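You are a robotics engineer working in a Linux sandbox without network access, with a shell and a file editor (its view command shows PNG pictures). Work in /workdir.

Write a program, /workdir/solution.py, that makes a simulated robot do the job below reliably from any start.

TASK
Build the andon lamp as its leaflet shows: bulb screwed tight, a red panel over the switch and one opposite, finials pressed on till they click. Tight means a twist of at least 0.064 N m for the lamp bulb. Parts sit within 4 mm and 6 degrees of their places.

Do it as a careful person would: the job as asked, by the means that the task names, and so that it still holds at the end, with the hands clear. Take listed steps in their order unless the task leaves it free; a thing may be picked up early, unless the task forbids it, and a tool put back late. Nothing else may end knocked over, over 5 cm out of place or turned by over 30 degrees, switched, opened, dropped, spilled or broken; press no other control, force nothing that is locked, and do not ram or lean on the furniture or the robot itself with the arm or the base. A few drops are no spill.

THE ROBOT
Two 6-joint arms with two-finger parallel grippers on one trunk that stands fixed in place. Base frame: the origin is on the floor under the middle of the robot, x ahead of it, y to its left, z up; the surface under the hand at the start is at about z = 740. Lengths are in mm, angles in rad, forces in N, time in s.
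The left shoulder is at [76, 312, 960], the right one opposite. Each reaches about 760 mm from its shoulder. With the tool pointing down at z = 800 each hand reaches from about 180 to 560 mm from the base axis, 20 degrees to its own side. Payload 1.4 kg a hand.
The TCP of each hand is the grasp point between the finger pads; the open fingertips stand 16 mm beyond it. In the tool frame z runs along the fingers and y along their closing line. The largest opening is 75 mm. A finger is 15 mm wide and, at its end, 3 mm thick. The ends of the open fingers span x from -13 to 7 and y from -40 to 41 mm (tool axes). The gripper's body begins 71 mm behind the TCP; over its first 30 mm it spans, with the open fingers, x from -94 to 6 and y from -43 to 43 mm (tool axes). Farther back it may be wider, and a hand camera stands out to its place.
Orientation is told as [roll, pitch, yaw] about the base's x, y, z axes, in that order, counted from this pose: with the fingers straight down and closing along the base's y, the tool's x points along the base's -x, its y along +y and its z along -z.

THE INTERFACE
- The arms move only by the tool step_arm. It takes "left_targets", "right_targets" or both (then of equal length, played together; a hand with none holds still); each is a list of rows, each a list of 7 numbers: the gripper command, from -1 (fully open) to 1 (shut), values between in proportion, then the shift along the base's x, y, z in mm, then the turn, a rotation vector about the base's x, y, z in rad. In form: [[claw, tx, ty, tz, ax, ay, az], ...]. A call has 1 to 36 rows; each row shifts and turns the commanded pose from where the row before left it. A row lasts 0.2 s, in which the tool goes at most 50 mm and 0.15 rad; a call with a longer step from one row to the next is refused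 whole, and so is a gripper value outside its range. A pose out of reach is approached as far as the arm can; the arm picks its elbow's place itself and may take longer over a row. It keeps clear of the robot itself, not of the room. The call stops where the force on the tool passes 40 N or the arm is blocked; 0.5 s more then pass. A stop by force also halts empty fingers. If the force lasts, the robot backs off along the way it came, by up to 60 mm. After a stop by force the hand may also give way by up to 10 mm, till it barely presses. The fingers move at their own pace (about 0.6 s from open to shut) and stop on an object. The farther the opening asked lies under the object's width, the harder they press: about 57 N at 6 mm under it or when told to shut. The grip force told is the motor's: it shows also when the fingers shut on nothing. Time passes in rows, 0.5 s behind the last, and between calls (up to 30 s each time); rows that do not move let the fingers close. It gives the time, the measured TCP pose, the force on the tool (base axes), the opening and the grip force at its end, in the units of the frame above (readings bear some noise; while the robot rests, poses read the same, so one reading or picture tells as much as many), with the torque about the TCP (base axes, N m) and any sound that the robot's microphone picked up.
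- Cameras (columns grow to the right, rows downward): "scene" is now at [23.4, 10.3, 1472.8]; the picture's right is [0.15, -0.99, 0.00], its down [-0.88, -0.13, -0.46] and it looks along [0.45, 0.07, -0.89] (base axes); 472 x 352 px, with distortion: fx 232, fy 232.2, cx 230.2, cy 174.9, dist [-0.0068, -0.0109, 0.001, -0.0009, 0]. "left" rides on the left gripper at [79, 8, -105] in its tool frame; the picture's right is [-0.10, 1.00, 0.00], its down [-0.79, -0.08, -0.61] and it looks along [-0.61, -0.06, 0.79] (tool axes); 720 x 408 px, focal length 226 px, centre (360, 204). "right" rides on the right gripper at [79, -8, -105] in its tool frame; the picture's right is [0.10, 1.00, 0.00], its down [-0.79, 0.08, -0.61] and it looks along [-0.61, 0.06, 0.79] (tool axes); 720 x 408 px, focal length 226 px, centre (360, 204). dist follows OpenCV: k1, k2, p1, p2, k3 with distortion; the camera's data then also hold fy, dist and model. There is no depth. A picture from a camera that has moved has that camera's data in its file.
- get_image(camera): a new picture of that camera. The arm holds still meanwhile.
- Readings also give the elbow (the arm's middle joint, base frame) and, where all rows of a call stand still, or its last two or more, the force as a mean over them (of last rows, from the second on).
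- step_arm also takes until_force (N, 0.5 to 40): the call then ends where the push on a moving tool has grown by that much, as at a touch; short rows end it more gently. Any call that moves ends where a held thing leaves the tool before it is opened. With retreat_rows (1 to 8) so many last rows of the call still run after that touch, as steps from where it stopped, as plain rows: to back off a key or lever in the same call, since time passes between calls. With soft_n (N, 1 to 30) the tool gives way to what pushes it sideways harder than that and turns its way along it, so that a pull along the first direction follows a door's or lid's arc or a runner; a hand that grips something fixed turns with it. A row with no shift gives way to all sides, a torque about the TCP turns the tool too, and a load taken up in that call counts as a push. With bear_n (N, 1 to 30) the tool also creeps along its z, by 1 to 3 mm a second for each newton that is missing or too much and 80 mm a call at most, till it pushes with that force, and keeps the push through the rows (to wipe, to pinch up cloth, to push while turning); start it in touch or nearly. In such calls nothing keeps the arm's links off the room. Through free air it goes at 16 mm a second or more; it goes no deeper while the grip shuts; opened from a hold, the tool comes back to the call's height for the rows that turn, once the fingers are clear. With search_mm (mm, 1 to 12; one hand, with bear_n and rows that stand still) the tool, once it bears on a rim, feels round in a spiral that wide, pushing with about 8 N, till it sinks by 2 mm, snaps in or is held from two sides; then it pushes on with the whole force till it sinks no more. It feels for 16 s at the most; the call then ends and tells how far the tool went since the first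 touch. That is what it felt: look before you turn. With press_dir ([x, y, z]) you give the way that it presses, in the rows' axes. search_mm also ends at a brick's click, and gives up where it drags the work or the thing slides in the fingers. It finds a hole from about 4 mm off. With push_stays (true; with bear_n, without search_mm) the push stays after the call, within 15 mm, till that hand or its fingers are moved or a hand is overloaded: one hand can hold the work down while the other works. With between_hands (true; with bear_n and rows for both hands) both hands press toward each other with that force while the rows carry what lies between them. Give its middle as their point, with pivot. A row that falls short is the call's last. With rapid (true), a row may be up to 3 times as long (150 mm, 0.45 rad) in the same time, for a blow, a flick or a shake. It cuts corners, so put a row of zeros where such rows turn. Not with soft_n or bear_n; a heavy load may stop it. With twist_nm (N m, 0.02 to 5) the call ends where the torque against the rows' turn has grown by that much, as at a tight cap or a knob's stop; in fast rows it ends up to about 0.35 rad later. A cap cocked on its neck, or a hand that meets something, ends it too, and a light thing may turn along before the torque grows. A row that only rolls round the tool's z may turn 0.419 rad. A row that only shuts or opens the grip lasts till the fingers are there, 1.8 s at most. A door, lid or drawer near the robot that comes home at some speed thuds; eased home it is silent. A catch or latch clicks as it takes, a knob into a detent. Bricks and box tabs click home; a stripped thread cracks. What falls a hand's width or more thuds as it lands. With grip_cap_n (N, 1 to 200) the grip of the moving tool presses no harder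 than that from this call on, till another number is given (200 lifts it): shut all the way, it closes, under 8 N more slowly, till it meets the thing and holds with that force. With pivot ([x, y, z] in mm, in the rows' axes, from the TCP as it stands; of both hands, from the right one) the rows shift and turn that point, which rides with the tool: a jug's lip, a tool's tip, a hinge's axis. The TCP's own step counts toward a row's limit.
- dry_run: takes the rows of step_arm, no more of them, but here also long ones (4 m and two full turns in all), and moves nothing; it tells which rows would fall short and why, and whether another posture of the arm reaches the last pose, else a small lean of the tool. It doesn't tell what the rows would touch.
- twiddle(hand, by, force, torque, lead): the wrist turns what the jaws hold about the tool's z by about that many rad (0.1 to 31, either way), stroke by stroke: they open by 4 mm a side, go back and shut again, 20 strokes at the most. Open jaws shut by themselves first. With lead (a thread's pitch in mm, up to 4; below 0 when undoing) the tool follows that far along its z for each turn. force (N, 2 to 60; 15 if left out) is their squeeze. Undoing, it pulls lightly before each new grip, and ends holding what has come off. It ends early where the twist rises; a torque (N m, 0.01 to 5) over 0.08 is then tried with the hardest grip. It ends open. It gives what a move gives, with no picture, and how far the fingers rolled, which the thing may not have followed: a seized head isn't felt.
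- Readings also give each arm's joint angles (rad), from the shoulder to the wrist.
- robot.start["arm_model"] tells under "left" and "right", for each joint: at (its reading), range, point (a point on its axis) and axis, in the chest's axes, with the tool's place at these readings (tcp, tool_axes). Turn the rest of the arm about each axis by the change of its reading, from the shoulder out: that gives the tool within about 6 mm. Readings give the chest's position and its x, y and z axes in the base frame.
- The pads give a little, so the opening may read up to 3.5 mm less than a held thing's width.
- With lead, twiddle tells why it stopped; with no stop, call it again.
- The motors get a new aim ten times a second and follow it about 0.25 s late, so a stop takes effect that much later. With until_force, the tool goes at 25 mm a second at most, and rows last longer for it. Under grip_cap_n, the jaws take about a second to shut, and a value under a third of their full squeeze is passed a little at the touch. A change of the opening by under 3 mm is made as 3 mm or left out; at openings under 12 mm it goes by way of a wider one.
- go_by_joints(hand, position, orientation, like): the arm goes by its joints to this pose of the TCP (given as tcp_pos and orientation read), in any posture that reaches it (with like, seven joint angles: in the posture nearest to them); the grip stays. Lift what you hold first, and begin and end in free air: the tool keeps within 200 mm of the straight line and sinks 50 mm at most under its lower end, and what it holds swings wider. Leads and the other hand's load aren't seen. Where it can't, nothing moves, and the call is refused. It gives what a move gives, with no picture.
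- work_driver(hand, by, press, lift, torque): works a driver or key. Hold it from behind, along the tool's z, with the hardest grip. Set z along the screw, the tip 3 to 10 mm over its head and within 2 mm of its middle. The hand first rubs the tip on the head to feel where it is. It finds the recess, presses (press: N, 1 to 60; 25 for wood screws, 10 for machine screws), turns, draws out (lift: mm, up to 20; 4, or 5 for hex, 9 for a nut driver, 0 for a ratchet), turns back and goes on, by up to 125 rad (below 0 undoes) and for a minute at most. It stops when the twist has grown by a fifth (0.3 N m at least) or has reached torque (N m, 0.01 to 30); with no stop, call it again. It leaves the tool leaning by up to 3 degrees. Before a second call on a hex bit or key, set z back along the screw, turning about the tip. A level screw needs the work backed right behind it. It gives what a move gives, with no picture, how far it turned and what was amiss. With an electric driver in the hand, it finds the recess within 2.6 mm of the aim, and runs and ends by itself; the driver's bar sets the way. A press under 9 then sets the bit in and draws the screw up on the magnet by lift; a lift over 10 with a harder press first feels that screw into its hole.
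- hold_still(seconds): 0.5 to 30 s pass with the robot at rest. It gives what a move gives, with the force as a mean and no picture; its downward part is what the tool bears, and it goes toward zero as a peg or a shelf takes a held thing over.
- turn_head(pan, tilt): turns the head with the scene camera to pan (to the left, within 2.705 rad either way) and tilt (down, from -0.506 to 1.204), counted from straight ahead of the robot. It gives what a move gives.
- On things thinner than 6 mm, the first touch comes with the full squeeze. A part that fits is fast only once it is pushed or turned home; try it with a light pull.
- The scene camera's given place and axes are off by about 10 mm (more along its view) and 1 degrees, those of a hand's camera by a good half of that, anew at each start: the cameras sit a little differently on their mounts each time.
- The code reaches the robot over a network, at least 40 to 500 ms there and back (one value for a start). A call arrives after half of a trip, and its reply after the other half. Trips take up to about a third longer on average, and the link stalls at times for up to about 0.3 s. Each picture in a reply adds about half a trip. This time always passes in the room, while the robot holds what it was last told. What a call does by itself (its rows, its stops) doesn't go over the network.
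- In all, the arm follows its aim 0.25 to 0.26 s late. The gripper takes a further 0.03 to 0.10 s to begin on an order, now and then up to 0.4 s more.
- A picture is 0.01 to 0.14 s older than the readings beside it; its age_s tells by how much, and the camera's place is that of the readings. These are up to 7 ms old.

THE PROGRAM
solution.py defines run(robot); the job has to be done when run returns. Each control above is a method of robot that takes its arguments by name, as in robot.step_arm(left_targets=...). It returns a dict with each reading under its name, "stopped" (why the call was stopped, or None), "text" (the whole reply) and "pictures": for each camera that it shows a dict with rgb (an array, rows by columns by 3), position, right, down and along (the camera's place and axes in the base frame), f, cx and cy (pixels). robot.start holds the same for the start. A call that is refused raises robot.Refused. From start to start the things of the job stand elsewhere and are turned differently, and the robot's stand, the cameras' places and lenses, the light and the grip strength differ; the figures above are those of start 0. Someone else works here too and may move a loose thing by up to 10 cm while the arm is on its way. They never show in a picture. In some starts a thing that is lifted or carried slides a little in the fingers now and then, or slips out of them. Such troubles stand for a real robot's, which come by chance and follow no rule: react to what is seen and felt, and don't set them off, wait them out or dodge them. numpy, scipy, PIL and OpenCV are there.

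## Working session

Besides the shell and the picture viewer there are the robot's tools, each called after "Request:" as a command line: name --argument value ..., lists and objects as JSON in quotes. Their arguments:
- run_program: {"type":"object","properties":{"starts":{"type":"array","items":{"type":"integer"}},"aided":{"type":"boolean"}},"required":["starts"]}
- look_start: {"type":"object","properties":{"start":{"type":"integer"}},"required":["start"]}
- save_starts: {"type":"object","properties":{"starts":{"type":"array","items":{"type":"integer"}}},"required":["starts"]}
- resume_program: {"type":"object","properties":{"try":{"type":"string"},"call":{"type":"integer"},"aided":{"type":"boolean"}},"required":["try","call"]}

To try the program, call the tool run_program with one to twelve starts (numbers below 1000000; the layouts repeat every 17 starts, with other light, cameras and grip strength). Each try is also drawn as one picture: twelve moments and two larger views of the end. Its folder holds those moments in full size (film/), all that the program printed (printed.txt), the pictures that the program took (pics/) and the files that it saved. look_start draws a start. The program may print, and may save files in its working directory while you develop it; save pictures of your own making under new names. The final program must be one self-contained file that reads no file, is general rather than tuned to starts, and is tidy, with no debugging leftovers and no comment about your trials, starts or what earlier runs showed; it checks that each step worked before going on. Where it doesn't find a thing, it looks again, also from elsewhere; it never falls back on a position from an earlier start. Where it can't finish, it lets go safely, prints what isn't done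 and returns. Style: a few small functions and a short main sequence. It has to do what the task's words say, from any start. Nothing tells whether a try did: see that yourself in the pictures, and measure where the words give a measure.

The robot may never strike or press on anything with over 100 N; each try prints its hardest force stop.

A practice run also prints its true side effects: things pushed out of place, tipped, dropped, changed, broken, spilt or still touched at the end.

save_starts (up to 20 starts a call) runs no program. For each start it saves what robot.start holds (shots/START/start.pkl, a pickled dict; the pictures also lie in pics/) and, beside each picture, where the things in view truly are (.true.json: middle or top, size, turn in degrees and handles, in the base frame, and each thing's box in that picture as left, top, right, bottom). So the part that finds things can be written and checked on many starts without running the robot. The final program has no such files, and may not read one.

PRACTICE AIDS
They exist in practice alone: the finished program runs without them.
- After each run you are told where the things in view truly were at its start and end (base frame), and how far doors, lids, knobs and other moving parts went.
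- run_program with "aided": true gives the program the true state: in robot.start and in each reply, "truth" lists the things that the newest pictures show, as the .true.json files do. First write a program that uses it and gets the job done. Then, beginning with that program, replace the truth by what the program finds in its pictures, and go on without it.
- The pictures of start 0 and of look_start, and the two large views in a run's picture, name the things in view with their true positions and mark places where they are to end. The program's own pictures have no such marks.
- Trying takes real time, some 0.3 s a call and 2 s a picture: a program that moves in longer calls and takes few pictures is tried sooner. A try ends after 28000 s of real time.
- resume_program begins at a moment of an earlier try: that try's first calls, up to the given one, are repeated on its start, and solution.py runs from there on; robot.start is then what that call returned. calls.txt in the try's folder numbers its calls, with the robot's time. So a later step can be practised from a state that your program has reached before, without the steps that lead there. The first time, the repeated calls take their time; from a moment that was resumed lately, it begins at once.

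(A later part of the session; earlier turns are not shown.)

```bash
cd /workdir && cat src/m_handle.py
```

```text
# ---------------------------------------------------------------- taking and setting down

STILL, FINGER_GIVE = np.zeros(3), 5.0
JUST_TAKEN = np.array([0.8, 0.3, 0.8, 0.01, 0.012, 0.01])
SLIPPED = np.array([2, 0.5, 1.5, 0.02, 0.12, 0.02])
EDGE_ON = np.array([0.8, 0.3, 0.8, 0.01, 0.005, 0.01])
LET_GO = np.array([3, 3, 5, 0.12, 0.12, 0.05])
HOME = np.array([0.4, 0.4, 0.5, 0.005, 0.005, 0.01])
ROCKING = np.array([[0, 68, 0], [-68, 0, 0], 0 * Z, X, Y, 0 * Z]) * 0.008
WOBBLY = ROCKING @ ROCKING.T + np.diag(STANDING ** 2) / 2


def nearest_alike(kind, T, other):
    poses = T @ spin(2, np.arange(0, 2 * np.pi, 0.02)) if kind in ROUND else alike(kind, T)
    poses = np.r_[poses, poses @ UPSIDE_DOWN] if kind in REVERSIBLE else poses
    return poses[(poses[:, :3, :3] * other[:3, :3]).sum((1, 2)).argmax()]


def confirm(bench, arm, part):
    """Corrects the pose of a thing by a picture from where the hand begins its approach."""
    if part is bench.base:
        if bench.look(arm).lamp_amiss:
            raise Setback("the base is not where it was")
        return
    before = part.pose  #dbg
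    view = bench.look(arm, [part])
    print("  seen", round(view.quality, 2), round(part.share, 2), round(part.length), mm(gap(before, part.pose)))  #dbg
    if part.share < 0.42 and part.length > 40 and part.unseen < 2:
        part.doubted, part.unseen = True, part.unseen + 1
        raise Setback(f"the {part.kind} is not where it was")


def close_in(arm, tool):
    """Brings the open fingers round a thing, leading the aim by what they fall short; tells whether they got there."""
    arm.glide(tool, shake=True)
    goal = arm.aim
    for tolerance in (1.5, 3, 4.5):
        if tolerance < norm(gap(tool, arm.tool)[:3]) < 12:
            print("  short", mm(gap(tool, arm.tool)), arm.force)  #dbg
            arm.play(arm.aim + 0.7 * (goal - arm.q) + np.r_[SHAKE[-1:], SHAKE])
    there = norm(gap(tool, arm.tool)[:3]) < 6
    arm.aim = arm.q if there else arm.aim
    return there


def grip(bench, move):
    """Comes to a thing along the fingers, and shuts them on it; gives the pose that the tool was to have."""
    arm, hold, part = move.arm, move.hold, move.part
    if move.cost == np.inf:
        raise Setback("no grasp reaches the part")
    arm.claw = claw_for(hold["width"] + SPARE)
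    back = slid(-hold["approach"], Z)
    bench.travel(arm, arm.reachable(part.pose @ hold["tool"] @ back))
    confirm(bench, arm, part)
    tool = part.pose @ hold["tool"]
    shift = norm(gap(arm.tool, tool @ back)[:3])
    if shift > 30:
        raise Setback(f"the {part.kind} has moved")
    if shift > 2:
        arm.settle(tool @ back, tries=1)
    try:
        if not close_in(arm, tool):
            raise Setback(f"the fingers do not get round the {part.kind}")
        print("  at grasp", mm(gap(tool, arm.tool)), arm.force, true(part.kind, part.pose[:3, 3]))  #dbg
        arm.set_fingers(0, grip_cap_n=15 if part.kind == "bulb" else 200)
        print("  shut", arm.width, hold["width"], arm.reply[arm.name + "_gripper_force"], mm(gap(tool, arm.tool)), arm.force)  #dbg
        if not max(hold["narrow"] - 3.8, 1.2) < arm.width < hold["width"] + 2.5:
            raise Setback(f"the fingers missed the {part.kind}")
    except Setback:
        part.doubted = part is not bench.base
        arm.balked.append(arm.angles(tool)[0])
        let_go(arm, hold)
        raise
    return tool


def take(bench, move):
    """Picks a part up with the grasp of a move."""
    arm, part, tool = move.arm, move.part, grip(bench, move)
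    offset, lift = (inv(arm.tool) @ tool)[:3, 3] * [1, 0, 1], part.lift
    arm.way_back = Move(0, part, arm, move.hold, part.pose)
    part.pose, part.cover = pose(offset) @ inv(move.hold["tool"]), np.diag(SEEN_TWICE ** 2)
    part.landmark, part.lift, part.unseen, part.balks = False, LIFT, 0, 9 * (move.hold["width"] > move.hold["narrow"])
    arm.held, arm.taken, arm.approach, arm.grip = part, part.pose, move.hold["approach"], arm.width
    arm.glide(raised(arm.tool, lift + 8))


def let_go(arm, hold):
    """Takes the strain off the hand, opens it and draws it back."""
    arm.play([(arm.aim + arm.q) / 2, arm.q])
    arm.set_fingers(hold["width"] + SPARE)
    if arm.held:
        arm.held.pose, arm.held = arm.tool @ arm.held.pose, None
    arm.glide(arm.tool @ slid(-hold["approach"] - 4, Z))


def grasp_fit(bench, arm, view, spread, swing=0.0, sunk=0.0):
    """The held part fitted to a picture; it may have swung about the pads or sunk between them by about so much."""
    tool = arm.tool
    T, hinge = raised(tool @ arm.taken, -sunk / 2), tool[:3, 1]
    ways = np.c_[block_diag(tool[:3, :3], tool[:3, :3]) * spread, sunk * np.r_[Z, STILL],
                 swing * np.r_[np.cross(hinge, T[:3, 3] - apply(tool, 9 * Z)), hinge]]
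    return fitted(arm.held.kind, T, ways @ ways.T, [view], bench.bodies())


def check_grasp(bench, arm, view):
    """Finds where the held part sits in the fingers now."""
    part, fit = arm.held, functools.partial(grasp_fit, bench, arm, view)
    if "panel" in part.kind:
        swing = 0.08 * (part.balks > 1)
        firm, slipped = fit(EDGE_ON, swing), fit(EDGE_ON, swing, 4)
        moved = (firm.pose - slipped.pose)[2, 3] > 3.2 and slipped.share > firm.share - 0.03
        if max(firm.share, slipped.share) < 0.45:
            slipped = fit(EDGE_ON, 0.5, 4)
            moved = slipped.share > firm.share + 0.15
    else:
        swing, firm, slipped = 0, fit(JUST_TAKEN), fit(SLIPPED, sunk=4)
        moved = slipped.share > max(firm.share + 0.1, 0.4)
    print("  grasp", moved, round(firm.share, 2), round(slipped.share, 2), round(firm.length), mm(gap(arm.tool @ arm.taken, firm.pose)), mm(gap(arm.tool @ arm.taken, slipped.pose)))  #dbg
    part.pose = inv(arm.tool) @ (slipped if moved else firm).pose
    arm.taken = part.pose if moved or swing else arm.taken


def put_down(bench, move):
    """Sets the held part down on the board."""
    arm, part = move.arm, move.part
    bench.travel(arm, arm.reachable(raised(move.goal, LIFT) @ inv(part.pose)))
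    check_grasp(bench, arm, bench.look(arm))
    arm.glide(raised(move.goal, -2) @ inv(part.pose), shake=True)
    let_go(arm, move.hold)
    if move.rest is not None:
        part.pose, part.rest, part.doubted = move.ends, move.rest, True


def slide_base(bench, goal):
    """Pinches the wall of the battery pocket, and slides the bare base over the board."""
    move = best_move(bench, bench.base, first_holds(bench, bench.base), goal[None], 0)
    arm, _ = move.arm, grip(bench, move)
    tool, middle, aim, moved = arm.tool, bench.base.pose[:3, 3], STILL, np.eye(4)
    end = goal[:3, 3] + FINGER_GIVE * unit(goal[:3, 3] - middle)
    try:
        for _ in range(4):
            left = (end - apply(moved, middle)) * [1, 1, 0]
            if norm(left) > 3:
                arm.feel(tool, tool[:3, 3], [(0, aim, STILL, -Z), (4 + int(norm(left) / 3), aim + left, STILL, -Z),
                                             (4, aim + left, STILL, -Z)])
                aim, step = aim + left, gap(tool, arm.tool) * [1, 1, 0, 0, 0, 1]
                moved = nudged(tool, step) @ inv(tool)
                print("  slid", mm(gap(tool, arm.tool)), arm.force, arm.width)  #dbg
    finally:
        bench.move_lamp(moved)
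        bench.lamp_cover = bench.lamp_cover + np.diag(NUDGED ** 2) * 6
        let_go(arm, move.hold)
    bench.look(arm)
    print("  base", mm(twist(moved))[[0, 1, 5]], mm(twist(bench.base.pose))[[0, 1, 5]])  #dbg


# ---------------------------------------------------------------- putting parts in

def line_up(bench, arm, seat, goal):
    """Brings the held part just over its seat, by the pictures; gives the pose in which it is seated."""
    part, posts = arm.held, [post.part for post in seat.posts]
    height = seat.entry + HOVER
    target = nearest_alike(part.kind, seat.pose, goal)
    bench.travel(arm, arm.reachable(pose(seat.aside()) @ raised(target, height) @ inv(part.pose)))
    for count in range(4):
        view = bench.look(arm, posts)
        if view.lamp_amiss:
            raise Setback("the lamp is not where it was")
        check_grasp(bench, arm, view)
        target = nearest_alike(part.kind, seat.pose, goal)
        miss = gap(arm.tool @ part.pose, raised(target, height))
        print("  over", round(view.quality, 2), view.lamp, mm(miss), "lamp", mm(twist(bench.base.pose))[[0, 1, 5]], "seat", (seat.pose - bench.base.pose @ seat.local)[:2, 3], [round(float(p.share), 2) for p in posts], true(part.kind, (arm.tool @ part.pose)[:3, 3]))  #dbg
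        if norm(miss[:2]) < 6 and norm(miss[2:] * [1, 150, 150, 150]) < 8:
            return target
        if norm(miss[:2]) > 30:
            break
        arm.settle(raised(target, height) @ inv(part.pose), tries=1)
    raise Setback(f"the {part.kind} does not come into line with its seat")


def height_over(arm, target):
    return (arm.tool @ arm.held.pose - target)[2, 3]


def way_in(arm, seat, mouth):
    """The corner with which the held part leads into the mouth of its seat, and the turn that dips that corner."""
    tool, foot = mouth @ inv(arm.held.pose), foot_of(arm.held, mouth)
    leads = np.array([(a, b, 0) for a, b in CORNERS]) * (seat.slopes > 0)
    axes = seat.base.pose[:3, :3].T
    leans = np.cross(Z, (leads * seat.slopes) @ axes)
    reach = arm.angles(np.array([pose(foot, lean) @ pose(-foot) @ tool for lean in leans]))[1]
    pick = (reach.clip(None, 0.08) + RANDOM.uniform(0, 0.04, 4)).argmax()
    return leads[pick] @ axes, leans[pick]


def poise(arm, mouth, shift, lean):
    """Holds the part a little over the pose in which it first touches the mouth of its seat, and gives that pose."""
    foot = foot_of(arm.held, mouth)
    rim = pose(foot + shift, lean) @ pose(-foot) @ mouth
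    arm.settle(raised(rim, 9) @ inv(arm.held.pose), 1.5)
    print("  near", mm(gap(raised(rim, 9), arm.tool @ arm.held.pose)), shift)  #dbg
    return rim


def work(arm, T, steps):
    """Works the held part through steps about the pose T; gives how high above that pose it ends."""
    arm.feel(T @ inv(arm.held.pose), foot_of(arm.held, T), steps)
    print("  work", mm(gap(T, arm.tool @ arm.held.pose)), steps[-1][3], arm.force, arm.torque * 100, said(arm.reply))  #dbg
    return height_over(arm, T)


def into_hole(arm, seat, mouth):
    """Sets a part on the rim of its hole, takes its height in the fingers from that touch, and sweeps a corner in."""
    part, (lead, lean) = arm.held, way_in(arm, seat, mouth)
    back = -lead * (3.8 if seat.kind == "post" else 2.6)
    height = work(arm, poise(arm, mouth, back, lean), [(0, 9 * Z, STILL, STILL), (6, -2 * Z, STILL, STILL),
                                                       (5, -2 * Z, STILL, -3 * Z), (3, -2 * Z, STILL, -3 * Z)])
    slip = inv(arm.tool) @ raised(arm.tool, min(-height, 3))
    part.pose, arm.taken = slip @ part.pose, slip @ arm.taken
    return work(arm, mouth, [(0, back - Z, lean, -3 * Z), (10, lead - Z, lean, lead - 3 * Z),
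                             (6, -2 * Z, STILL, 0.5 * lead - 3 * Z), (8, -4 * Z, STILL, -3 * Z)]) < -3.5


def into_grooves(arm, seat, mouth):
    """Dips a panel's near corner, and wags it across the groove till it drops; then the far corner likewise."""
    again = arm.held.balks > 2
    mouth = pose(RANDOM.normal(0, 1.2) * again * mouth[:3, 1]) @ mouth
    lead, wag = -mouth[:3, 0] * np.sign(mouth[:3, 0] @ arm.tool[:3, :3] @ [0.3, 0, 1]), mouth[:3, 1]
    back, lean = -1.3 * lead, 0.07 * np.cross(Z, lead)
    poise(arm, mouth, back, lean)
    steps = [(0, back + 9 * Z, lean, STILL), (6, back - Z, lean, STILL), (3, back - Z + 3 * wag, lean, -0.5 * Z),
             (5, back - Z - 3 * wag, lean, -0.8 * Z), (3, -Z, lean, 0.3 * lead - 0.8 * Z),
             (4, lead - Z + 2.5 * wag, 0.7 * lean, 0.7 * lead - Z),
             (5, lead - Z - 2.5 * wag, 0.3 * lean, 0.7 * lead - 1.5 * Z),
             (5, 2 * wag - Z, STILL, 0.3 * lead - 2 * Z), (5, -2 * Z, STILL, -2 * Z)]
    deeper = [(0, -2 * Z, STILL, -2 * Z), (7, -15 * Z, STILL, -Z), (4, -15 * Z, STILL, -Z)]
    height = work(arm, mouth, steps)
    return height < (3 if again else -4) and work(arm, mouth, deeper) < max(-10, height - 6)


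def onto_pins(arm, seat, mouth):
    """Lowers a rail or a finial onto the pins, whose tips lead it."""
    poise(arm, mouth, STILL, STILL)
    steps = [(0, 9 * Z, STILL, STILL), (6, -Z, STILL, STILL), (5, -Z, STILL, STILL), (5, -7 * Z, STILL, STILL),
             (4, -11 * Z, STILL, -Z), (6, -min(15, seat.entry + 3) * Z, STILL, -Z)]
    return work(arm, mouth, steps) < -min(7.5, seat.entry - 3)


def slide_down(arm, target, drop):
    """Wiggles the held part down its seat till it is this high above it, or sinks no more."""
    sway, push = 1.5 * target[:3, 0] * ("panel" in arm.held.kind), 0.5
    while push < 6 and height_over(arm, target) > drop + 0.5:
        before = height_over(arm, target)
        heights = np.linspace(before, max(before - 15 if before < 55 else 45, drop - 2), 5)
        rows, sides = 2 + int(before - heights[-1]) // 16, np.array([0, 1, -1, 1, -1]) * (before < 55)
        steps = [(rows * (k > 0), heights[k] * Z, STILL, sides[k] * sway - push * Z) for k in range(5)]
        after = work(arm, target, steps + [(4, heights[-1] * Z, STILL, -push * Z)])
        push += 2 * (after > heights[-1] + 3) + 3 * (after > before - 1)


def is_in(arm, seat, target, drop):
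    """Whether the held part has sunk deep enough to be let go, and a panel has stayed in line with its grooves."""
    off = gap(target, arm.tool @ arm.held.pose)[:3]
    beside = "panel" in seat.kind and abs(off @ target[:3, 1]) > 5
    return off[2] < min(drop + seat.entry / 2, seat.entry - 3) and not beside


def back_out(arm, seat, target):
    """Lifts the held part straight out of its seat; tells whether it came free."""
    arm.play([arm.q])
    for pull in (0, 2, 4):
        height = height_over(arm, target)
        top = max(height, seat.entry + HOVER)
        arm.feel(raised(arm.tool, -height), foot_of(arm.held, target),
                 [(0, height * Z, STILL, STILL), (6 + int(top - height) // 5, top * Z, STILL, pull * Z)])
        if height_over(arm, target) > seat.entry + 3:
            return True
    return False


def check_seat(bench, arm, seat, part):
    """Looks whether a part that was let go sits in its seat, from more sides as long as that isn't plain."""
    left, part.pose = part.pose, nearest_alike(part.kind, seat.pose, part.pose)
    part.rest, part.seated = None, True
    views = [bench.look(arm)]
    for last in (False, False, True):
        home, amiss = (fitted(part.kind, T, spread, views[-2:], bench.bodies([part]))
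                       for T, spread in ((part.pose, HOME), (left, LET_GO)))
        off = gap(nearest_alike(part.kind, part.pose, amiss.pose), amiss.pose)
        astray = amiss.share > max(home.share + 0.15, 0.55) and (norm(off[:3]) > 3.5 or norm(off[3:]) > 0.1)
        print("  check", round(views[-1].quality, 2), round(home.share, 2), round(home.length), mm(gap(part.pose, home.pose)), round(amiss.share, 2), round(amiss.length), mm(off), true(part.kind, part.pose[:3, 3]))  #dbg
        if not astray and (max(home.share, amiss.share) > 0.3 if last else home.share > 0.5 and home.length > 50):
            seat.part, part.landmark = part, part.kind == "post"
            part.cover = WOBBLY if part.landmark else part.cover
            return
        views += [] if last else close_view(bench, part, views)
    part.pose, part.seated, part.doubted, part.lift = amiss.pose, False, True, max(LIFT, seat.entry + HOVER)
    raise Setback(f"the {part.kind} does not sit in its seat")


def put_in(bench, seat, move):
    """Sets the held part into its seat."""
    arm, part, drop = move.arm, move.part, (move.goal - seat.pose)[2, 3]
    enter = into_grooves if "panel" in seat.kind else onto_pins if seat.posts else into_hole
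    part.balks += 1
    target = line_up(bench, arm, seat, move.goal)
    bench.lamp_cover, arm.heard = bench.lamp_cover + np.diag(NUDGED ** 2), ""
    try:
        if enter(arm, seat, raised(target, seat.entry)):
            slide_down(arm, target, drop)
    except Setback:
        if arm.lost_hold():
            raise
    seat.fast |= seat.kind == "finial" and snapped(arm)
    if not (is_in(arm, seat, target, drop) or snapped(arm)) and back_out(arm, seat, target):
        raise Setback(f"the {part.kind} does not go in")
    let_go(arm, move.hold)
    check_seat(bench, arm, seat, part)


# ---------------------------------------------------------------- pressing a finial on

def snapped(arm):
    return "snap" in arm.heard or "click" in arm.heard


def pressing_move(bench, finial):
    """A way to hold a finial on its pin with which the arm can press hard."""
    options = []
    for arm in bench.arms:
        holds = grasps("finial")[grasps("finial")["width"] < 17]
        q, reach = arm.angles(finial.pose @ holds["tool"])
        holds = holds[reach > 0]
        holds["price"] += (40 - arm.strength(q[reach > 0])).clip(0) / 2
        options += [(arm, holds)] * bool(len(holds))
    return best_move(bench, finial, options, finial.pose[None], 0)


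def press_finial(bench, seat):
    """Takes hold of a finial that sits on its pin, and presses ever harder till it snaps on."""
    move = pressing_move(bench, seat.part)
    arm, _ = move.arm, grip(bench, move)
    tool, foot, arm.heard = arm.tool, foot_of(seat.part, seat.part.pose), ""
    bench.lamp_cover = bench.lamp_cover + np.diag(NUDGED ** 2)
    print("  pressing", arm.name, round(move.cost, 1), np.degrees(np.arccos(-tool[2, 2])).round(), arm.strength(arm.q[None]))  #dbg
    try:
        for push in np.linspace(4, np.clip(arm.strength(arm.q[None])[0], 10, 37), 12):
            sunk = (arm.tool - tool)[2, 3] * Z
            arm.feel(tool, foot, [(0, sunk, STILL, (3 - push) * Z), (5, sunk, STILL, -push * Z)])
            print("  press", round(push), mm(gap(tool, arm.tool)), arm.force, arm.width, said(arm.reply))  #dbg
            if snapped(arm) or norm(gap(tool, arm.tool)[:3]) > 20:
                break
        arm.feel(tool, foot, [(0, sunk, STILL, -push * Z), (7, -Z, STILL, STILL)])
    finally:
        seat.fast = snapped(arm)
        let_go(arm, move.hold)
    if not seat.fast:
        arm.balked.append(arm.angles(tool)[0])
        raise Setback("the finial does not snap on")


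# ---------------------------------------------------------------- screwing the bulb in

BULB_WIDTH, BULB_SQUEEZE, BULB_TWIST, PITCH, BULB_DOWN = 32, 12, 0.1, 2.7, RECESS_FLOOR + 41


def longest_stroke(bench, middle):
    """The arm that can turn farthest round the bulb, the pose at which it begins, and the angle."""
    angles, strokes = np.linspace(0, -4 * np.pi, 145), []
    for arm, tilt in itertools.product(bench.arms, np.linspace(-0.9, 0.9, 9)):
        tools = pose(middle) @ spin(2, angles) @ spin(1, tilt) @ TOOL_DOWN @ slid(-8, Z)
        q, reach = arm.angles(np.stack([tools, tools @ slid(-45, Z)]))
        room = arm_clearance(arm, q[0], bench.obstacles(t for t in bench.things if t.kind == "bulb"), BULB_WIDTH + SPARE)
        good = (reach[0] > 0.06) & (room > 4) & np.r_[True, abs(np.diff(q[0], axis=0)).max(1) < 0.3]
        for first in np.flatnonzero(good[:72] & (reach[1, :72] > 0.02)):
            count = np.r_[good[first:first + 28], False].argmin()
            worth = -angles[count - 1] - abs(tilt) + 2 * reach[0, first:first + count].min().clip(None, 0.2)
            strokes.append((worth, arm, tools[first], -angles[count - 1]))
    if not strokes:
        raise Setback("no hand can turn the bulb")
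    return max(strokes, key=lambda stroke: stroke[0])[1:]


def turn_stroke(arm, tool, middle, angle):
    """Turns the bulb by one stroke, pressing it down meanwhile; tells how far, and whether the twist stopped it."""
    rows, push, tight = 4 + int(angle / 0.1), -6 * Z, False
    arm.set_fingers(0, grip_cap_n=BULB_SQUEEZE)
    try:
        if abs(arm.width - BULB_WIDTH) > 4:
            raise Setback("the fingers missed the bulb")
        arm.feel(tool, middle, [(0, STILL, STILL, STILL), (4, STILL, STILL, push)])
        arm.feel(tool, middle, [(0, STILL, STILL, push), (rows, STILL, -angle * Z, push)], twist_nm=BULB_TWIST)
        arm.feel(tool, middle, [(0, STILL, -angle * Z, push), (4, STILL, -angle * Z, -Z)])
    except Setback:
        tight = "torque grew" in (arm.reply["stopped"] or "")
        if not tight:
            raise
    finally:
        print("  stroke", tight, mm(gap(tool, arm.tool)), arm.width, arm.force, arm.torque * 100, said(arm.reply)[:60])  #dbg
        arm.set_fingers(BULB_WIDTH + SPARE + 6)
    arm.move([arm.aim])
    turned = (1 - gap(tool, arm.tool)[5]) % (2 * np.pi) - 1
    arm.feel(tool, middle, [(0, STILL, -turned * Z, STILL), (5 + int(turned / 0.13), STILL, STILL, STILL),
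                            (5, STILL, STILL, STILL)])
    return turned, tight


def screw_bulb(bench, seat):
    """Screws the bulb in, stroke by stroke, till it is down its thread and the twist has stopped two strokes running."""
    bulb = seat.part
    arm, tool, angle = longest_stroke(bench, apply(bulb.pose, 7 * Z))
    print("  strokes", arm.name, angle, tool[2, 2])  #dbg
    tool, stops = pose(-bulb.pose[:3, 3]) @ tool, 0
    arm.claw = claw_for(BULB_WIDTH + SPARE)
    bench.travel(arm, arm.reachable(pose(bulb.pose[:3, 3]) @ tool @ slid(-45, Z)))
    if bench.look(arm).lamp_amiss:
        raise Setback("the lamp is not where it was")
    arm.glide(pose(bulb.pose[:3, 3]) @ tool, shake=True)
    try:
        for _ in range(int(30 / angle) + 3):
            turned, tight = turn_stroke(arm, pose(bulb.pose[:3, 3]) @ tool, apply(bulb.pose, 7 * Z), angle)
            sunk = min(turned * PITCH / (2 * np.pi), bulb.pose[2, 3] - BULB_DOWN)
            bulb.pose, stops = raised(bulb.pose, -sunk), (stops + 1) * tight
            bench.lamp_cover = bench.lamp_cover + np.diag(NUDGED ** 2)
            bench.look(arm)
            print("  bulb", round(turned, 2), bulb.pose[2, 3].round(1), mm(twist(bench.base.pose))[[0, 1, 5]], true("bulb", 0 * Z), true("holder", 0 * Z))  #dbg
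            seat.fast = stops > 1 and turned < 0.5 and bulb.pose[2, 3] < BULB_DOWN + PITCH
            if seat.fast:
                return
    finally:
        bulb.doubted = not seat.fast
        arm.glide(pose(bulb.pose[:3, 3]) @ tool @ slid(-45, Z))
    raise Setback("the bulb does not get tight")
```

```bash
cd /workdir && cat src/e_arm.py src/f_room.py
```

```text
# ---------------------------------------------------------------- one arm

OPEN = 75.0
SHAKE = np.outer([20, -17, 14, -11, 8, -5, 2, 0], [0.6, 1.7, -1.2, 1.2, 1, 0.9]) / 1000
# Errors of an arm: its stand, joint zeros, sag per joint, tool offset, and play in the joints.
STAND, ZERO, SAG, TIP, PLAY = (slice(6 * i, 6 * i + 6) for i in range(5))
ERROR_SPREAD = np.r_[15, 15, 10, np.array([10, 10, 12, 5, 4, 3, 50, 45, 50, 1, 4, 4, 7, 4, 1]) / 1000,
                     0.6, 0.6, 0.6, np.array([3, 3, 3, 2.6, 1.1, 1, 1.5, 2, 1.6]) / 1000]
STIFFNESS = np.array([80, 80, 80, 10, 10, 10]) * 1000.0
USUAL_SAG, BACKLASH = np.array([[0, 8, 4, 10, 0, 0], [0, 0, 0, 1.8, 2.6, 0.8]]) / 1000


class Setback(Exception):
    """A step did not work out, and may be tried again."""


def gravity_loads(side, q):
    """Roughly how hard gravity turns each joint, on a scale of one."""
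    def height(angles):
        return apply_each(links(side, angles)[2], np.array([-40.0, 0, -110]))[..., 2]

    sinking = (height(q)[..., None] - height(q[..., None, :] + 1e-4 * np.eye(6))) / 1e-4
    return sinking / [400, 400, 250, 130, 60, 20]


def apply_each(T, points):
    return (T[..., :3, :3] @ points[..., None])[..., 0] + T[..., :3, 3]


def foot_of(part, T):
    return apply(T, part.shape.points[:, 2].min() * Z)


def claw_for(width):
    return float(np.clip(1 - 2 * width / OPEN, -1, 1))


def paces(rows):
    """Shares of the way after each row of a move that starts and ends gently."""
    count = int(rows) + 3 if rows > 0.5 else 1
    pace = np.minimum(np.arange(1, count + 1), np.arange(count, 0, -1)).clip(0, 3)
    return np.cumsum(pace) / pace.sum()


class Arm:
    """Moves one arm, and keeps an estimate of how its true pose differs from its readings."""

    def __init__(self, robot, name):
        self.robot, self.name, self.side = robot, name, 1 if name == "left" else -1
        self.stand = np.eye(4)
        self.errors, self.cover = np.zeros(30), np.diag(ERROR_SPREAD ** 2)
        right, along = (unit(np.array([a, b * self.side, c])) * s for a, b, c, s in
                        ((-0.098, 0.995, 0, self.side), (-0.609, -0.06, 0.791, 1)))
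        self.mount = frame(right, np.cross(along, right), along, [79, 8 * self.side, -104.5])
        self.fingers = [Shape(finger_solids(s, s == self.side)) for s in (1, -1)]
        self.palm = Shape(palm_solids(self.side))
        self.held, self.claw, self.heard = None, -1.0, ""
        self.refused, self.balked = [], []
        self.read(robot.start)
        self.aim = self.seen_at = self.q

    def read(self, reply):
        tool = pose(reply[self.name + "_tcp_pos"],
                    Rotation.from_euler("xyz", reply[self.name + "_orientation"]).as_rotvec())
        self.q = joint_angles(self.side, tool @ TOOL_DOWN)
        self.width, self.reply = reply[self.name + "_grip_width"], reply
        self.heard += reply.get("heard", "")
        self.force, self.torque = (np.array(reply[self.name + key]) for key in ("_ft_force", "_torque"))

    def slack(self, q, errors):
        load = gravity_loads(self.side, q)
        return errors[ZERO] + errors[PLAY] + (USUAL_SAG + errors[SAG]) * load + BACKLASH * np.tanh(8 * load)

    def frames(self, q, errors=None):
        """True poses of forearm, wrist and tool in the world, at readings q."""
        e = self.errors if errors is None else errors
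        forearm, wrist, tool = links(self.side, q + self.slack(q, e))
        return pose(*e[STAND].reshape(2, 3)) @ self.stand @ np.stack(
            [forearm, wrist, tool @ pose(*e[TIP].reshape(2, 3))], -3)

    @property
    def tool(self):
        return self.frames(self.q)[2]

    def angles(self, T):
        """Readings that put the tool at the poses T, and how far inside the reach they are."""
        stand, tip = (pose(*self.errors[part].reshape(2, 3)) for part in (STAND, TIP))
        true = joint_angles(self.side, inv(stand @ self.stand) @ T @ inv(tip))
        q = true - self.slack(true - self.slack(true, self.errors), self.errors)
        missed = norm(self.frames(q)[..., 2, :3, 3] - T[..., :3, 3], axis=-1)
        return q, reach_left(q) - missed / 300

    def rough_reach(self, T):
        q = joint_angles(self.side, inv(self.stand) @ T)
        return np.where(q[..., 2] > FOREARM_BEND + 1e-3, reach_left(q), -1)

    def doubt(self):
        """Covariance of the tool's pose, and the gain that turns a correction of it into errors."""
        kept = np.ones(30)
        kept[PLAY] = np.exp(-abs(self.q - self.seen_at).max() / 0.4 - 0.02)
        self.errors, self.seen_at = self.errors * kept, self.q
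        self.cover = self.cover * np.outer(kept, kept) + np.diag((1 - kept ** 2) * ERROR_SPREAD ** 2)
        H = slopes(lambda step: self.frames(self.q, self.errors + step)[2], 30)
        spread = H @ self.cover @ H.T
        return spread, self.cover @ H.T @ inv(spread)

    def learn(self, correction, narrowing, gain):
        self.errors = self.errors + gain @ correction
        self.cover = self.cover - gain @ narrowing @ gain.T

    def hand(self, width=None):
        """The gripper's bodies in the tool's frame."""
        half = (self.width if width is None else width) / 2
        return [(self.fingers[0], pose(half * Y)), (self.fingers[1], pose(-half * Y)),
                (self.palm, np.eye(4)), (MOTOR, np.eye(4))]

    def lost_hold(self):
        return self.held is not None and self.width < max(self.grip - 9, min(self.grip / 2, 9))

    def picture(self):
        return View(self.robot.get_image(camera=self.name)["pictures"][self.name])

    def steps(self, path):
        tools = links(self.side, np.array(path))[2]
        return np.array([gap(a, b) for a, b in zip(tools, tools[1:])])

    def play(self, path, **options):
        """Sends joint angles as rows."""
        stops = [self.aim, *np.clip(path, LOWEST, HIGHEST)]
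        steps = self.steps(stops)
        counts = np.maximum(norm(steps[:, :3], axis=1) / 48, norm(steps[:, 3:], axis=1) / 0.14).astype(int) + 1
        path = [q for a, b, n in zip(stops, stops[1:], counts) for q in np.linspace(a, b, n + 1)[1:]]
        for first in range(0, len(path), 36):
            part = np.array(path[first:first + 36])
            rows = [[self.claw, *map(float, step)] for step in self.steps(np.r_[[self.aim], part])]
            self.read(self.robot.step_arm(**{self.name + "_targets": rows}, **options))
            self.aim = part[-1]
            short = "out of reach" in self.reply["text"]
            if "robot's body" in self.reply["text"] or "leant on" in self.reply["text"]:
                self.refused.append(path[-1])
            if self.reply["stopped"] or short or self.lost_hold() or abs(self.q - self.aim)[:3].max() > 0.3:
                self.aim = self.q
                raise Setback(f"the {self.name} arm was stopped: {self.reply['stopped'] or 'it fell short'}")

    def eased(self, start, end, speed):
        """Joint angles for each row of a smooth move at about this many mm a second."""
        steps = self.steps(np.linspace(start, end, 11))
        rows = 10 * max(norm(steps[:, :3], axis=1).max() / min(0.2 * speed, 45),
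                        norm(steps[:, 3:], axis=1).max() / min(0.001 * speed, 0.135))
        return list(start + np.outer(paces(rows), end - start))

    def move(self, stops, shake=True):
        """Moves through joint angles in free air; a fading shake at the end frees the joints of their friction."""
        path = [q for a, b in zip([self.aim] + list(stops), stops) for q in self.eased(a, b, 200)]
        self.play(path + list(path[-1] + SHAKE) * shake)
        if shake:
            self.aim = self.q

    def leaned(self, T):
        """Like angles; but to spare wrist and elbow, the tool leans about its point or the foot of what it holds."""
        q, reach = self.angles(T)
        point = pose(foot_of(self.held, self.held.pose)) if self.held else np.eye(4)
        for _ in range(3):
            _, wrist, tool = np.moveaxis(self.frames(q), -3, 0)
            slack = (UPPER_ARM + FOREARM) * (1 - np.cos((q[..., 2] - FOREARM_BEND) / 2))
            stretch = (5 - slack + norm((tool - T)[..., :3, 3], axis=-1)) / 240
            lean = np.maximum(0.6 * (q[..., 3] - HIGHEST[3] + 0.025), stretch).clip(0, 0.06)
            if lean.any():
                T = T @ point
                T[..., :3, :3] = Rotation.from_rotvec(-lean[..., None] * wrist[..., :3, 1]).as_matrix() @ T[..., :3, :3]
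                T = T @ inv(point)
                q, reach = self.angles(T)
        return q, reach

    def reachable(self, T, margin=-0.04):
        q, reach = self.leaned(T)
        if np.min(reach) < margin:
            raise Setback(f"out of the {self.name} arm's reach")
        return q

    def glide(self, T, shake=False, speed=80):
        """Moves the tool's aim straight to a pose."""
        start = self.frames(self.aim)[2]
        step = gap(start, T)
        shares = paces(5 * norm(step * [1, 1, 1, 150, 150, 150]) / speed)
        path = list(self.reachable(np.array([nudged(start, share * step) for share in shares])))
        self.play(path + list(path[-1] + SHAKE) if shake else path)

    def settle(self, T, tolerance=1.0, tries=2):
        """Brings the tool straight to a pose in free air, as exactly as it can."""
        for _ in range(tries):
            self.glide(T, shake=True)
            self.aim, miss = self.q, gap(self.tool, T)
            if norm(miss[:3] * [1, 1, 0.5]) < tolerance:
                break

    def softness(self, q, point):
        """How far each joint gives at readings q[n], for each newton with which a point of the tool pushes."""
        moved = apply_each(self.frames(q[:, None] + 1e-4 * np.eye(7, 6, -1))[:, :, 2], point)
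        return (moved[:, 1:] - moved[:, :1]) / 1e-4 / STIFFNESS[:, None]

    def strength(self, q):
        """How hard the fingertips can press down at readings q[n], before the aim leads too far for the robot."""
        pushes = np.arange(2, 46, 2)
        aims = q - np.multiply.outer(pushes, self.softness(q, 13 * Z)[..., 2])
        tool, led = links(self.side, q)[2], links(self.side, aims)[2]
        near = (norm((led - tool)[..., :3, 3], axis=-1) < 138) & ((led * tool)[..., :3, :3].sum((-1, -2)) > 1 + 2 * np.cos(0.46))
        return 2 * np.cumprod(near & (reach_left(aims) > -0.01), axis=0).sum(0)

    def feel(self, T, point, steps, **options):
        """Works the tool through small steps about the pose T, with the joints trembling against their friction.

        Each step tells its number of rows, and the shift, the turn about the point and the push at the point
        that are reached by then.  The aim leads the soft joints by as much as they give under that push.
        """
        ends = np.cumsum([step[0] for step in steps])
        rows = np.arange(1, ends[-1] + 1)
        values = np.array([np.interp(rows, ends, column) for column in np.array([np.r_[s[1:]] for s in steps]).T]).T
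        q = self.reachable(np.array([pose(point + v[:3], v[3:6]) @ pose(-point) @ T for v in values]), -0.12)
        give = np.einsum("njk,nk->nj", self.softness(q, apply(inv(T), point)), values[:, 6:])
        tremble = np.outer((-1) ** rows * np.minimum(1, (ends[-1] - rows) / 4), 0.7 * SHAKE[0])
        self.play(q + give + tremble, **options)

    def set_fingers(self, width, **options):
        self.claw = claw_for(width)
        self.play([self.aim], **options)


# ---------------------------------------------------------------- keeping clear

ROOMY = 32.0
LEVER = np.array([400, 400, 300, 200, 200, 100])
TRUNK = Shape(box("black", (-200, 147), 832, (600, 852)) + box("black", (-60, 75), 110, (852, 1600))
              + [block for y, half in itertools.product((300, -300), ((45, 28), (28, 45)))
                 for block in placed(box("black", 2 * half[0], 2 * half[1], (852, 975)), pose([60, y, 0]))])
KERB = Shape([box("light", x, y, (TABLE_TOP, -3))[0] for x, y in (
    ((-209.4, -206), 898), ((124.8, 128.2), 898), ((-209, 128), (445.5, 449)), ((-209, 128), (-449, -445.5)))])
OPEN_HAND = Shape(placed(finger_solids(1, False), pose(37.5 * Y)) + placed(finger_solids(-1, False), pose(-37.5 * Y)))
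LIMBS = [Shape(box("white", (0, 245), 80, (-35, 100))),
         Shape(box("black", (-35, 40), 70, (-32, 40)) + box("black", (-35, 40), 90, (40, 108))
               + box("black", (40, 95), 62, (-31, 45)))]


@functools.cache
def skin(shape, spacing):
    """Points spread over the faces of a body."""
    points = []
    for _, corners in shape.solids:
        for triangle in corners[ConvexHull(corners).simplices]:
            n = int(norm(triangle - np.roll(triangle, 1, 0), axis=1).max() / spacing * 2) + 1
            points.append([(i, j, n - i - j) for i in range(n + 1) for j in range(n + 1 - i)] @ triangle / n)
    points = np.concatenate(points)
    outermost = points[np.argsort(-norm(points - points.mean(0), axis=1))]
    return outermost[np.unique(outermost // spacing, axis=0, return_index=True)[1]]


@functools.cache
def patches(shape, spacing):
    """The skin of a body in bunches of 16 neighbouring points."""
    bunches, ready = [skin(shape, spacing)], []
    while bunches:
        p = bunches.pop()
        if len(p) <= 16:
            ready.append(np.resize(p, (16, 3)))
        else:
            bunches += np.array_split(p[np.argsort(p[:, np.ptp(p, axis=0).argmax()])], 2)
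    return np.array(ready)


class Obstacles:
    """Bodies in the world, each of their solids taken as a block."""

    def __init__(self, bodies, roomy=16.0):
        self.roomy = roomy
        self.into = np.array([pose(-c.mean(0)) @ inv(T) for shape, T in bodies for c in shape.corners])
        self.half = np.concatenate([np.ptp(shape.corners, axis=1) / 2 for shape, _ in bodies])

    @staticmethod
    def distance(local, half):
        out = abs(local) - half
        return norm(np.maximum(out, 0), axis=-1) + np.minimum(out.max(-1), 0)

    def gaps(self, points):
        """Distance from each point to the nearest block."""
        return functools.reduce(np.minimum, (self.distance(apply(T, points), half)
                                             for T, half in zip(self.into, self.half)))

    def clearance(self, shape, poses, spacing, berth=0.0):
        """Free room round a body at each of its poses, less the berth it needs, as far as it matters."""
        points = patches(shape, spacing)
        centres = points.mean(1)
        radii, middle = norm(points - centres[:, None], axis=2).max(1), centres.mean(0)
        local = self.into @ poses[:, None]
        bound = norm(points - middle, axis=2).max() + berth + self.roomy
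        which, block = np.nonzero(self.distance(apply_each(local, middle), self.half) < bound)
        local, half = local[which, block, :3].transpose(0, 2, 1), self.half[block, None]
        pair, patch = np.nonzero(self.distance(centres @ local[:, :3] + local[:, 3:], half) < radii + berth + self.roomy)
        near = self.distance(points[patch] @ local[pair, :3] + local[pair, 3:], half[pair]).min(1)
        room = np.full(len(poses), self.roomy)
        np.minimum.at(room, which[pair], near - berth)
        return room


def arm_clearance(arm, q, obstacles, width, load=None):
    """Free room round the arm at joint angles q[n]; load is (shape, pose in the tool's frame)."""
    forearm, wrist, tool = np.moveaxis(arm.frames(q), 1, 0)
    parts = [(finger, tool @ slid(s * width / 2, Y), 4, 0) for finger, s in zip(arm.fingers, (1, -1))]
    parts += [(arm.palm, tool, 8, 2), (HEEL, tool, 10, 0), (MOTOR, tool, 10, 3), (BRACKET, tool, 8, 3)]
    parts += [(load[0], tool @ load[1], 6, 0)] if load else []
    limbs = [(shape, T, 16, 6) for shape, T in zip(LIMBS, (forearm, wrist))]
    trunk, told = Obstacles([(TRUNK, np.eye(4))]), links(arm.side, q)[2]
    own = [(OPEN_HAND, told, 12, 28), (MOTOR, told, 16, 12), (BRACKET, told, 16, 0)]
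    own += [(load[0], told @ load[1], 12, 10)] if load else []
    refused = [norm((q - bad) * LEVER, axis=1) / 4 - 10 for bad in arm.refused]
    return np.min([obstacles.clearance(*part) for part in parts + limbs]
                  + [2 * trunk.clearance(*part) for part in own] + refused, axis=0)


def way_up(arm, q, clearance):
    """Joint angles that lead from q up and out into the open, step by step."""
    way = [q]
    for stride in (15, 20, 25, 30, 40, 50, 60, 70):
        steps = way[-1] + stride * unit(RANDOM.normal([0, -0.7, -0.3, 0, 0, 0], 1, (50, 6))) / LEVER
        room = clearance(np.r_[steps, (steps + way[-1]) / 2]).reshape(2, -1)
        downward, height = arm.frames(steps)[:, 2, 2, 2:].T
        worth = room.min(0) + room[0] + height.clip(None, 430) - 80 * downward + 1000 * reach_left(steps).clip(None, 0.04)
        way.append(steps[worth.argmax()])
    return way[1:]


def shortest_way(nodes, free):
    """The shortest chain of free steps from the first node to the second, or None."""
    cost, known = norm((nodes[:, None] - nodes) * LEVER, axis=2) + 60, set()
    for _ in range(150):
        _, following = dijkstra(cost, indices=1, return_predecessors=True)
        way = [0]
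        while way[-1] not in (1, -9999):
            way.append(following[way[-1]])
        if way[-1] != 1:
            break
        for a, b in sorted(zip(way, way[1:]), key=lambda pair: cost[pair]):
            if (a, b) not in known and not free(nodes[a], nodes[b]):
                cost[[a, b]] *= 1.03
                cost[a, b] = cost[b, a] = np.inf
                break
            known.add((a, b))
        else:
            return list(nodes[way[1:]])
    return None


def route(arm, goal, clearance):
    """Joint angles to pass on a free way to the goal: the farther from its ends, the more room it keeps."""
    ends = nodes = np.array([arm.aim, goal])
    allowed = np.minimum(0.8 * clearance(ends), clearance(ends)) - 1
    for growth, most, extra in ((0.25, 30, None), (0.25, 30, 0), (0.15, 24, 20), (0.08, 16, 30), (0.04, 10, 60)):
        def blocked(q):
            need = allowed + growth * norm((q[:, None] - ends) * LEVER, axis=2)
            return clearance(q) < need.min(1).clip(None, most)

        if extra is not None:
            ups = np.array([way_up(arm, end, clearance) for end in ends])
            between = ups[0, -1] + RANDOM.uniform(0, 1, (extra, 1)) * (ups[1, -1] - ups[0, -1])
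            nodes = np.r_[ups.reshape(-1, 6), between + RANDOM.normal(0, 0.2, (extra, 6))]
            nodes = np.r_[ends, nodes[(reach_left(nodes) > 0.02) & ~blocked(nodes)]]
        way = shortest_way(nodes, lambda a, b: not blocked(np.linspace(a, b, int(norm((b - a) * LEVER) / 16) + 3)).any())
        if way:
            print("  tight route", most) if most < 24 else None  #dbg
            return way
    raise Setback("no free way for the arm")
```

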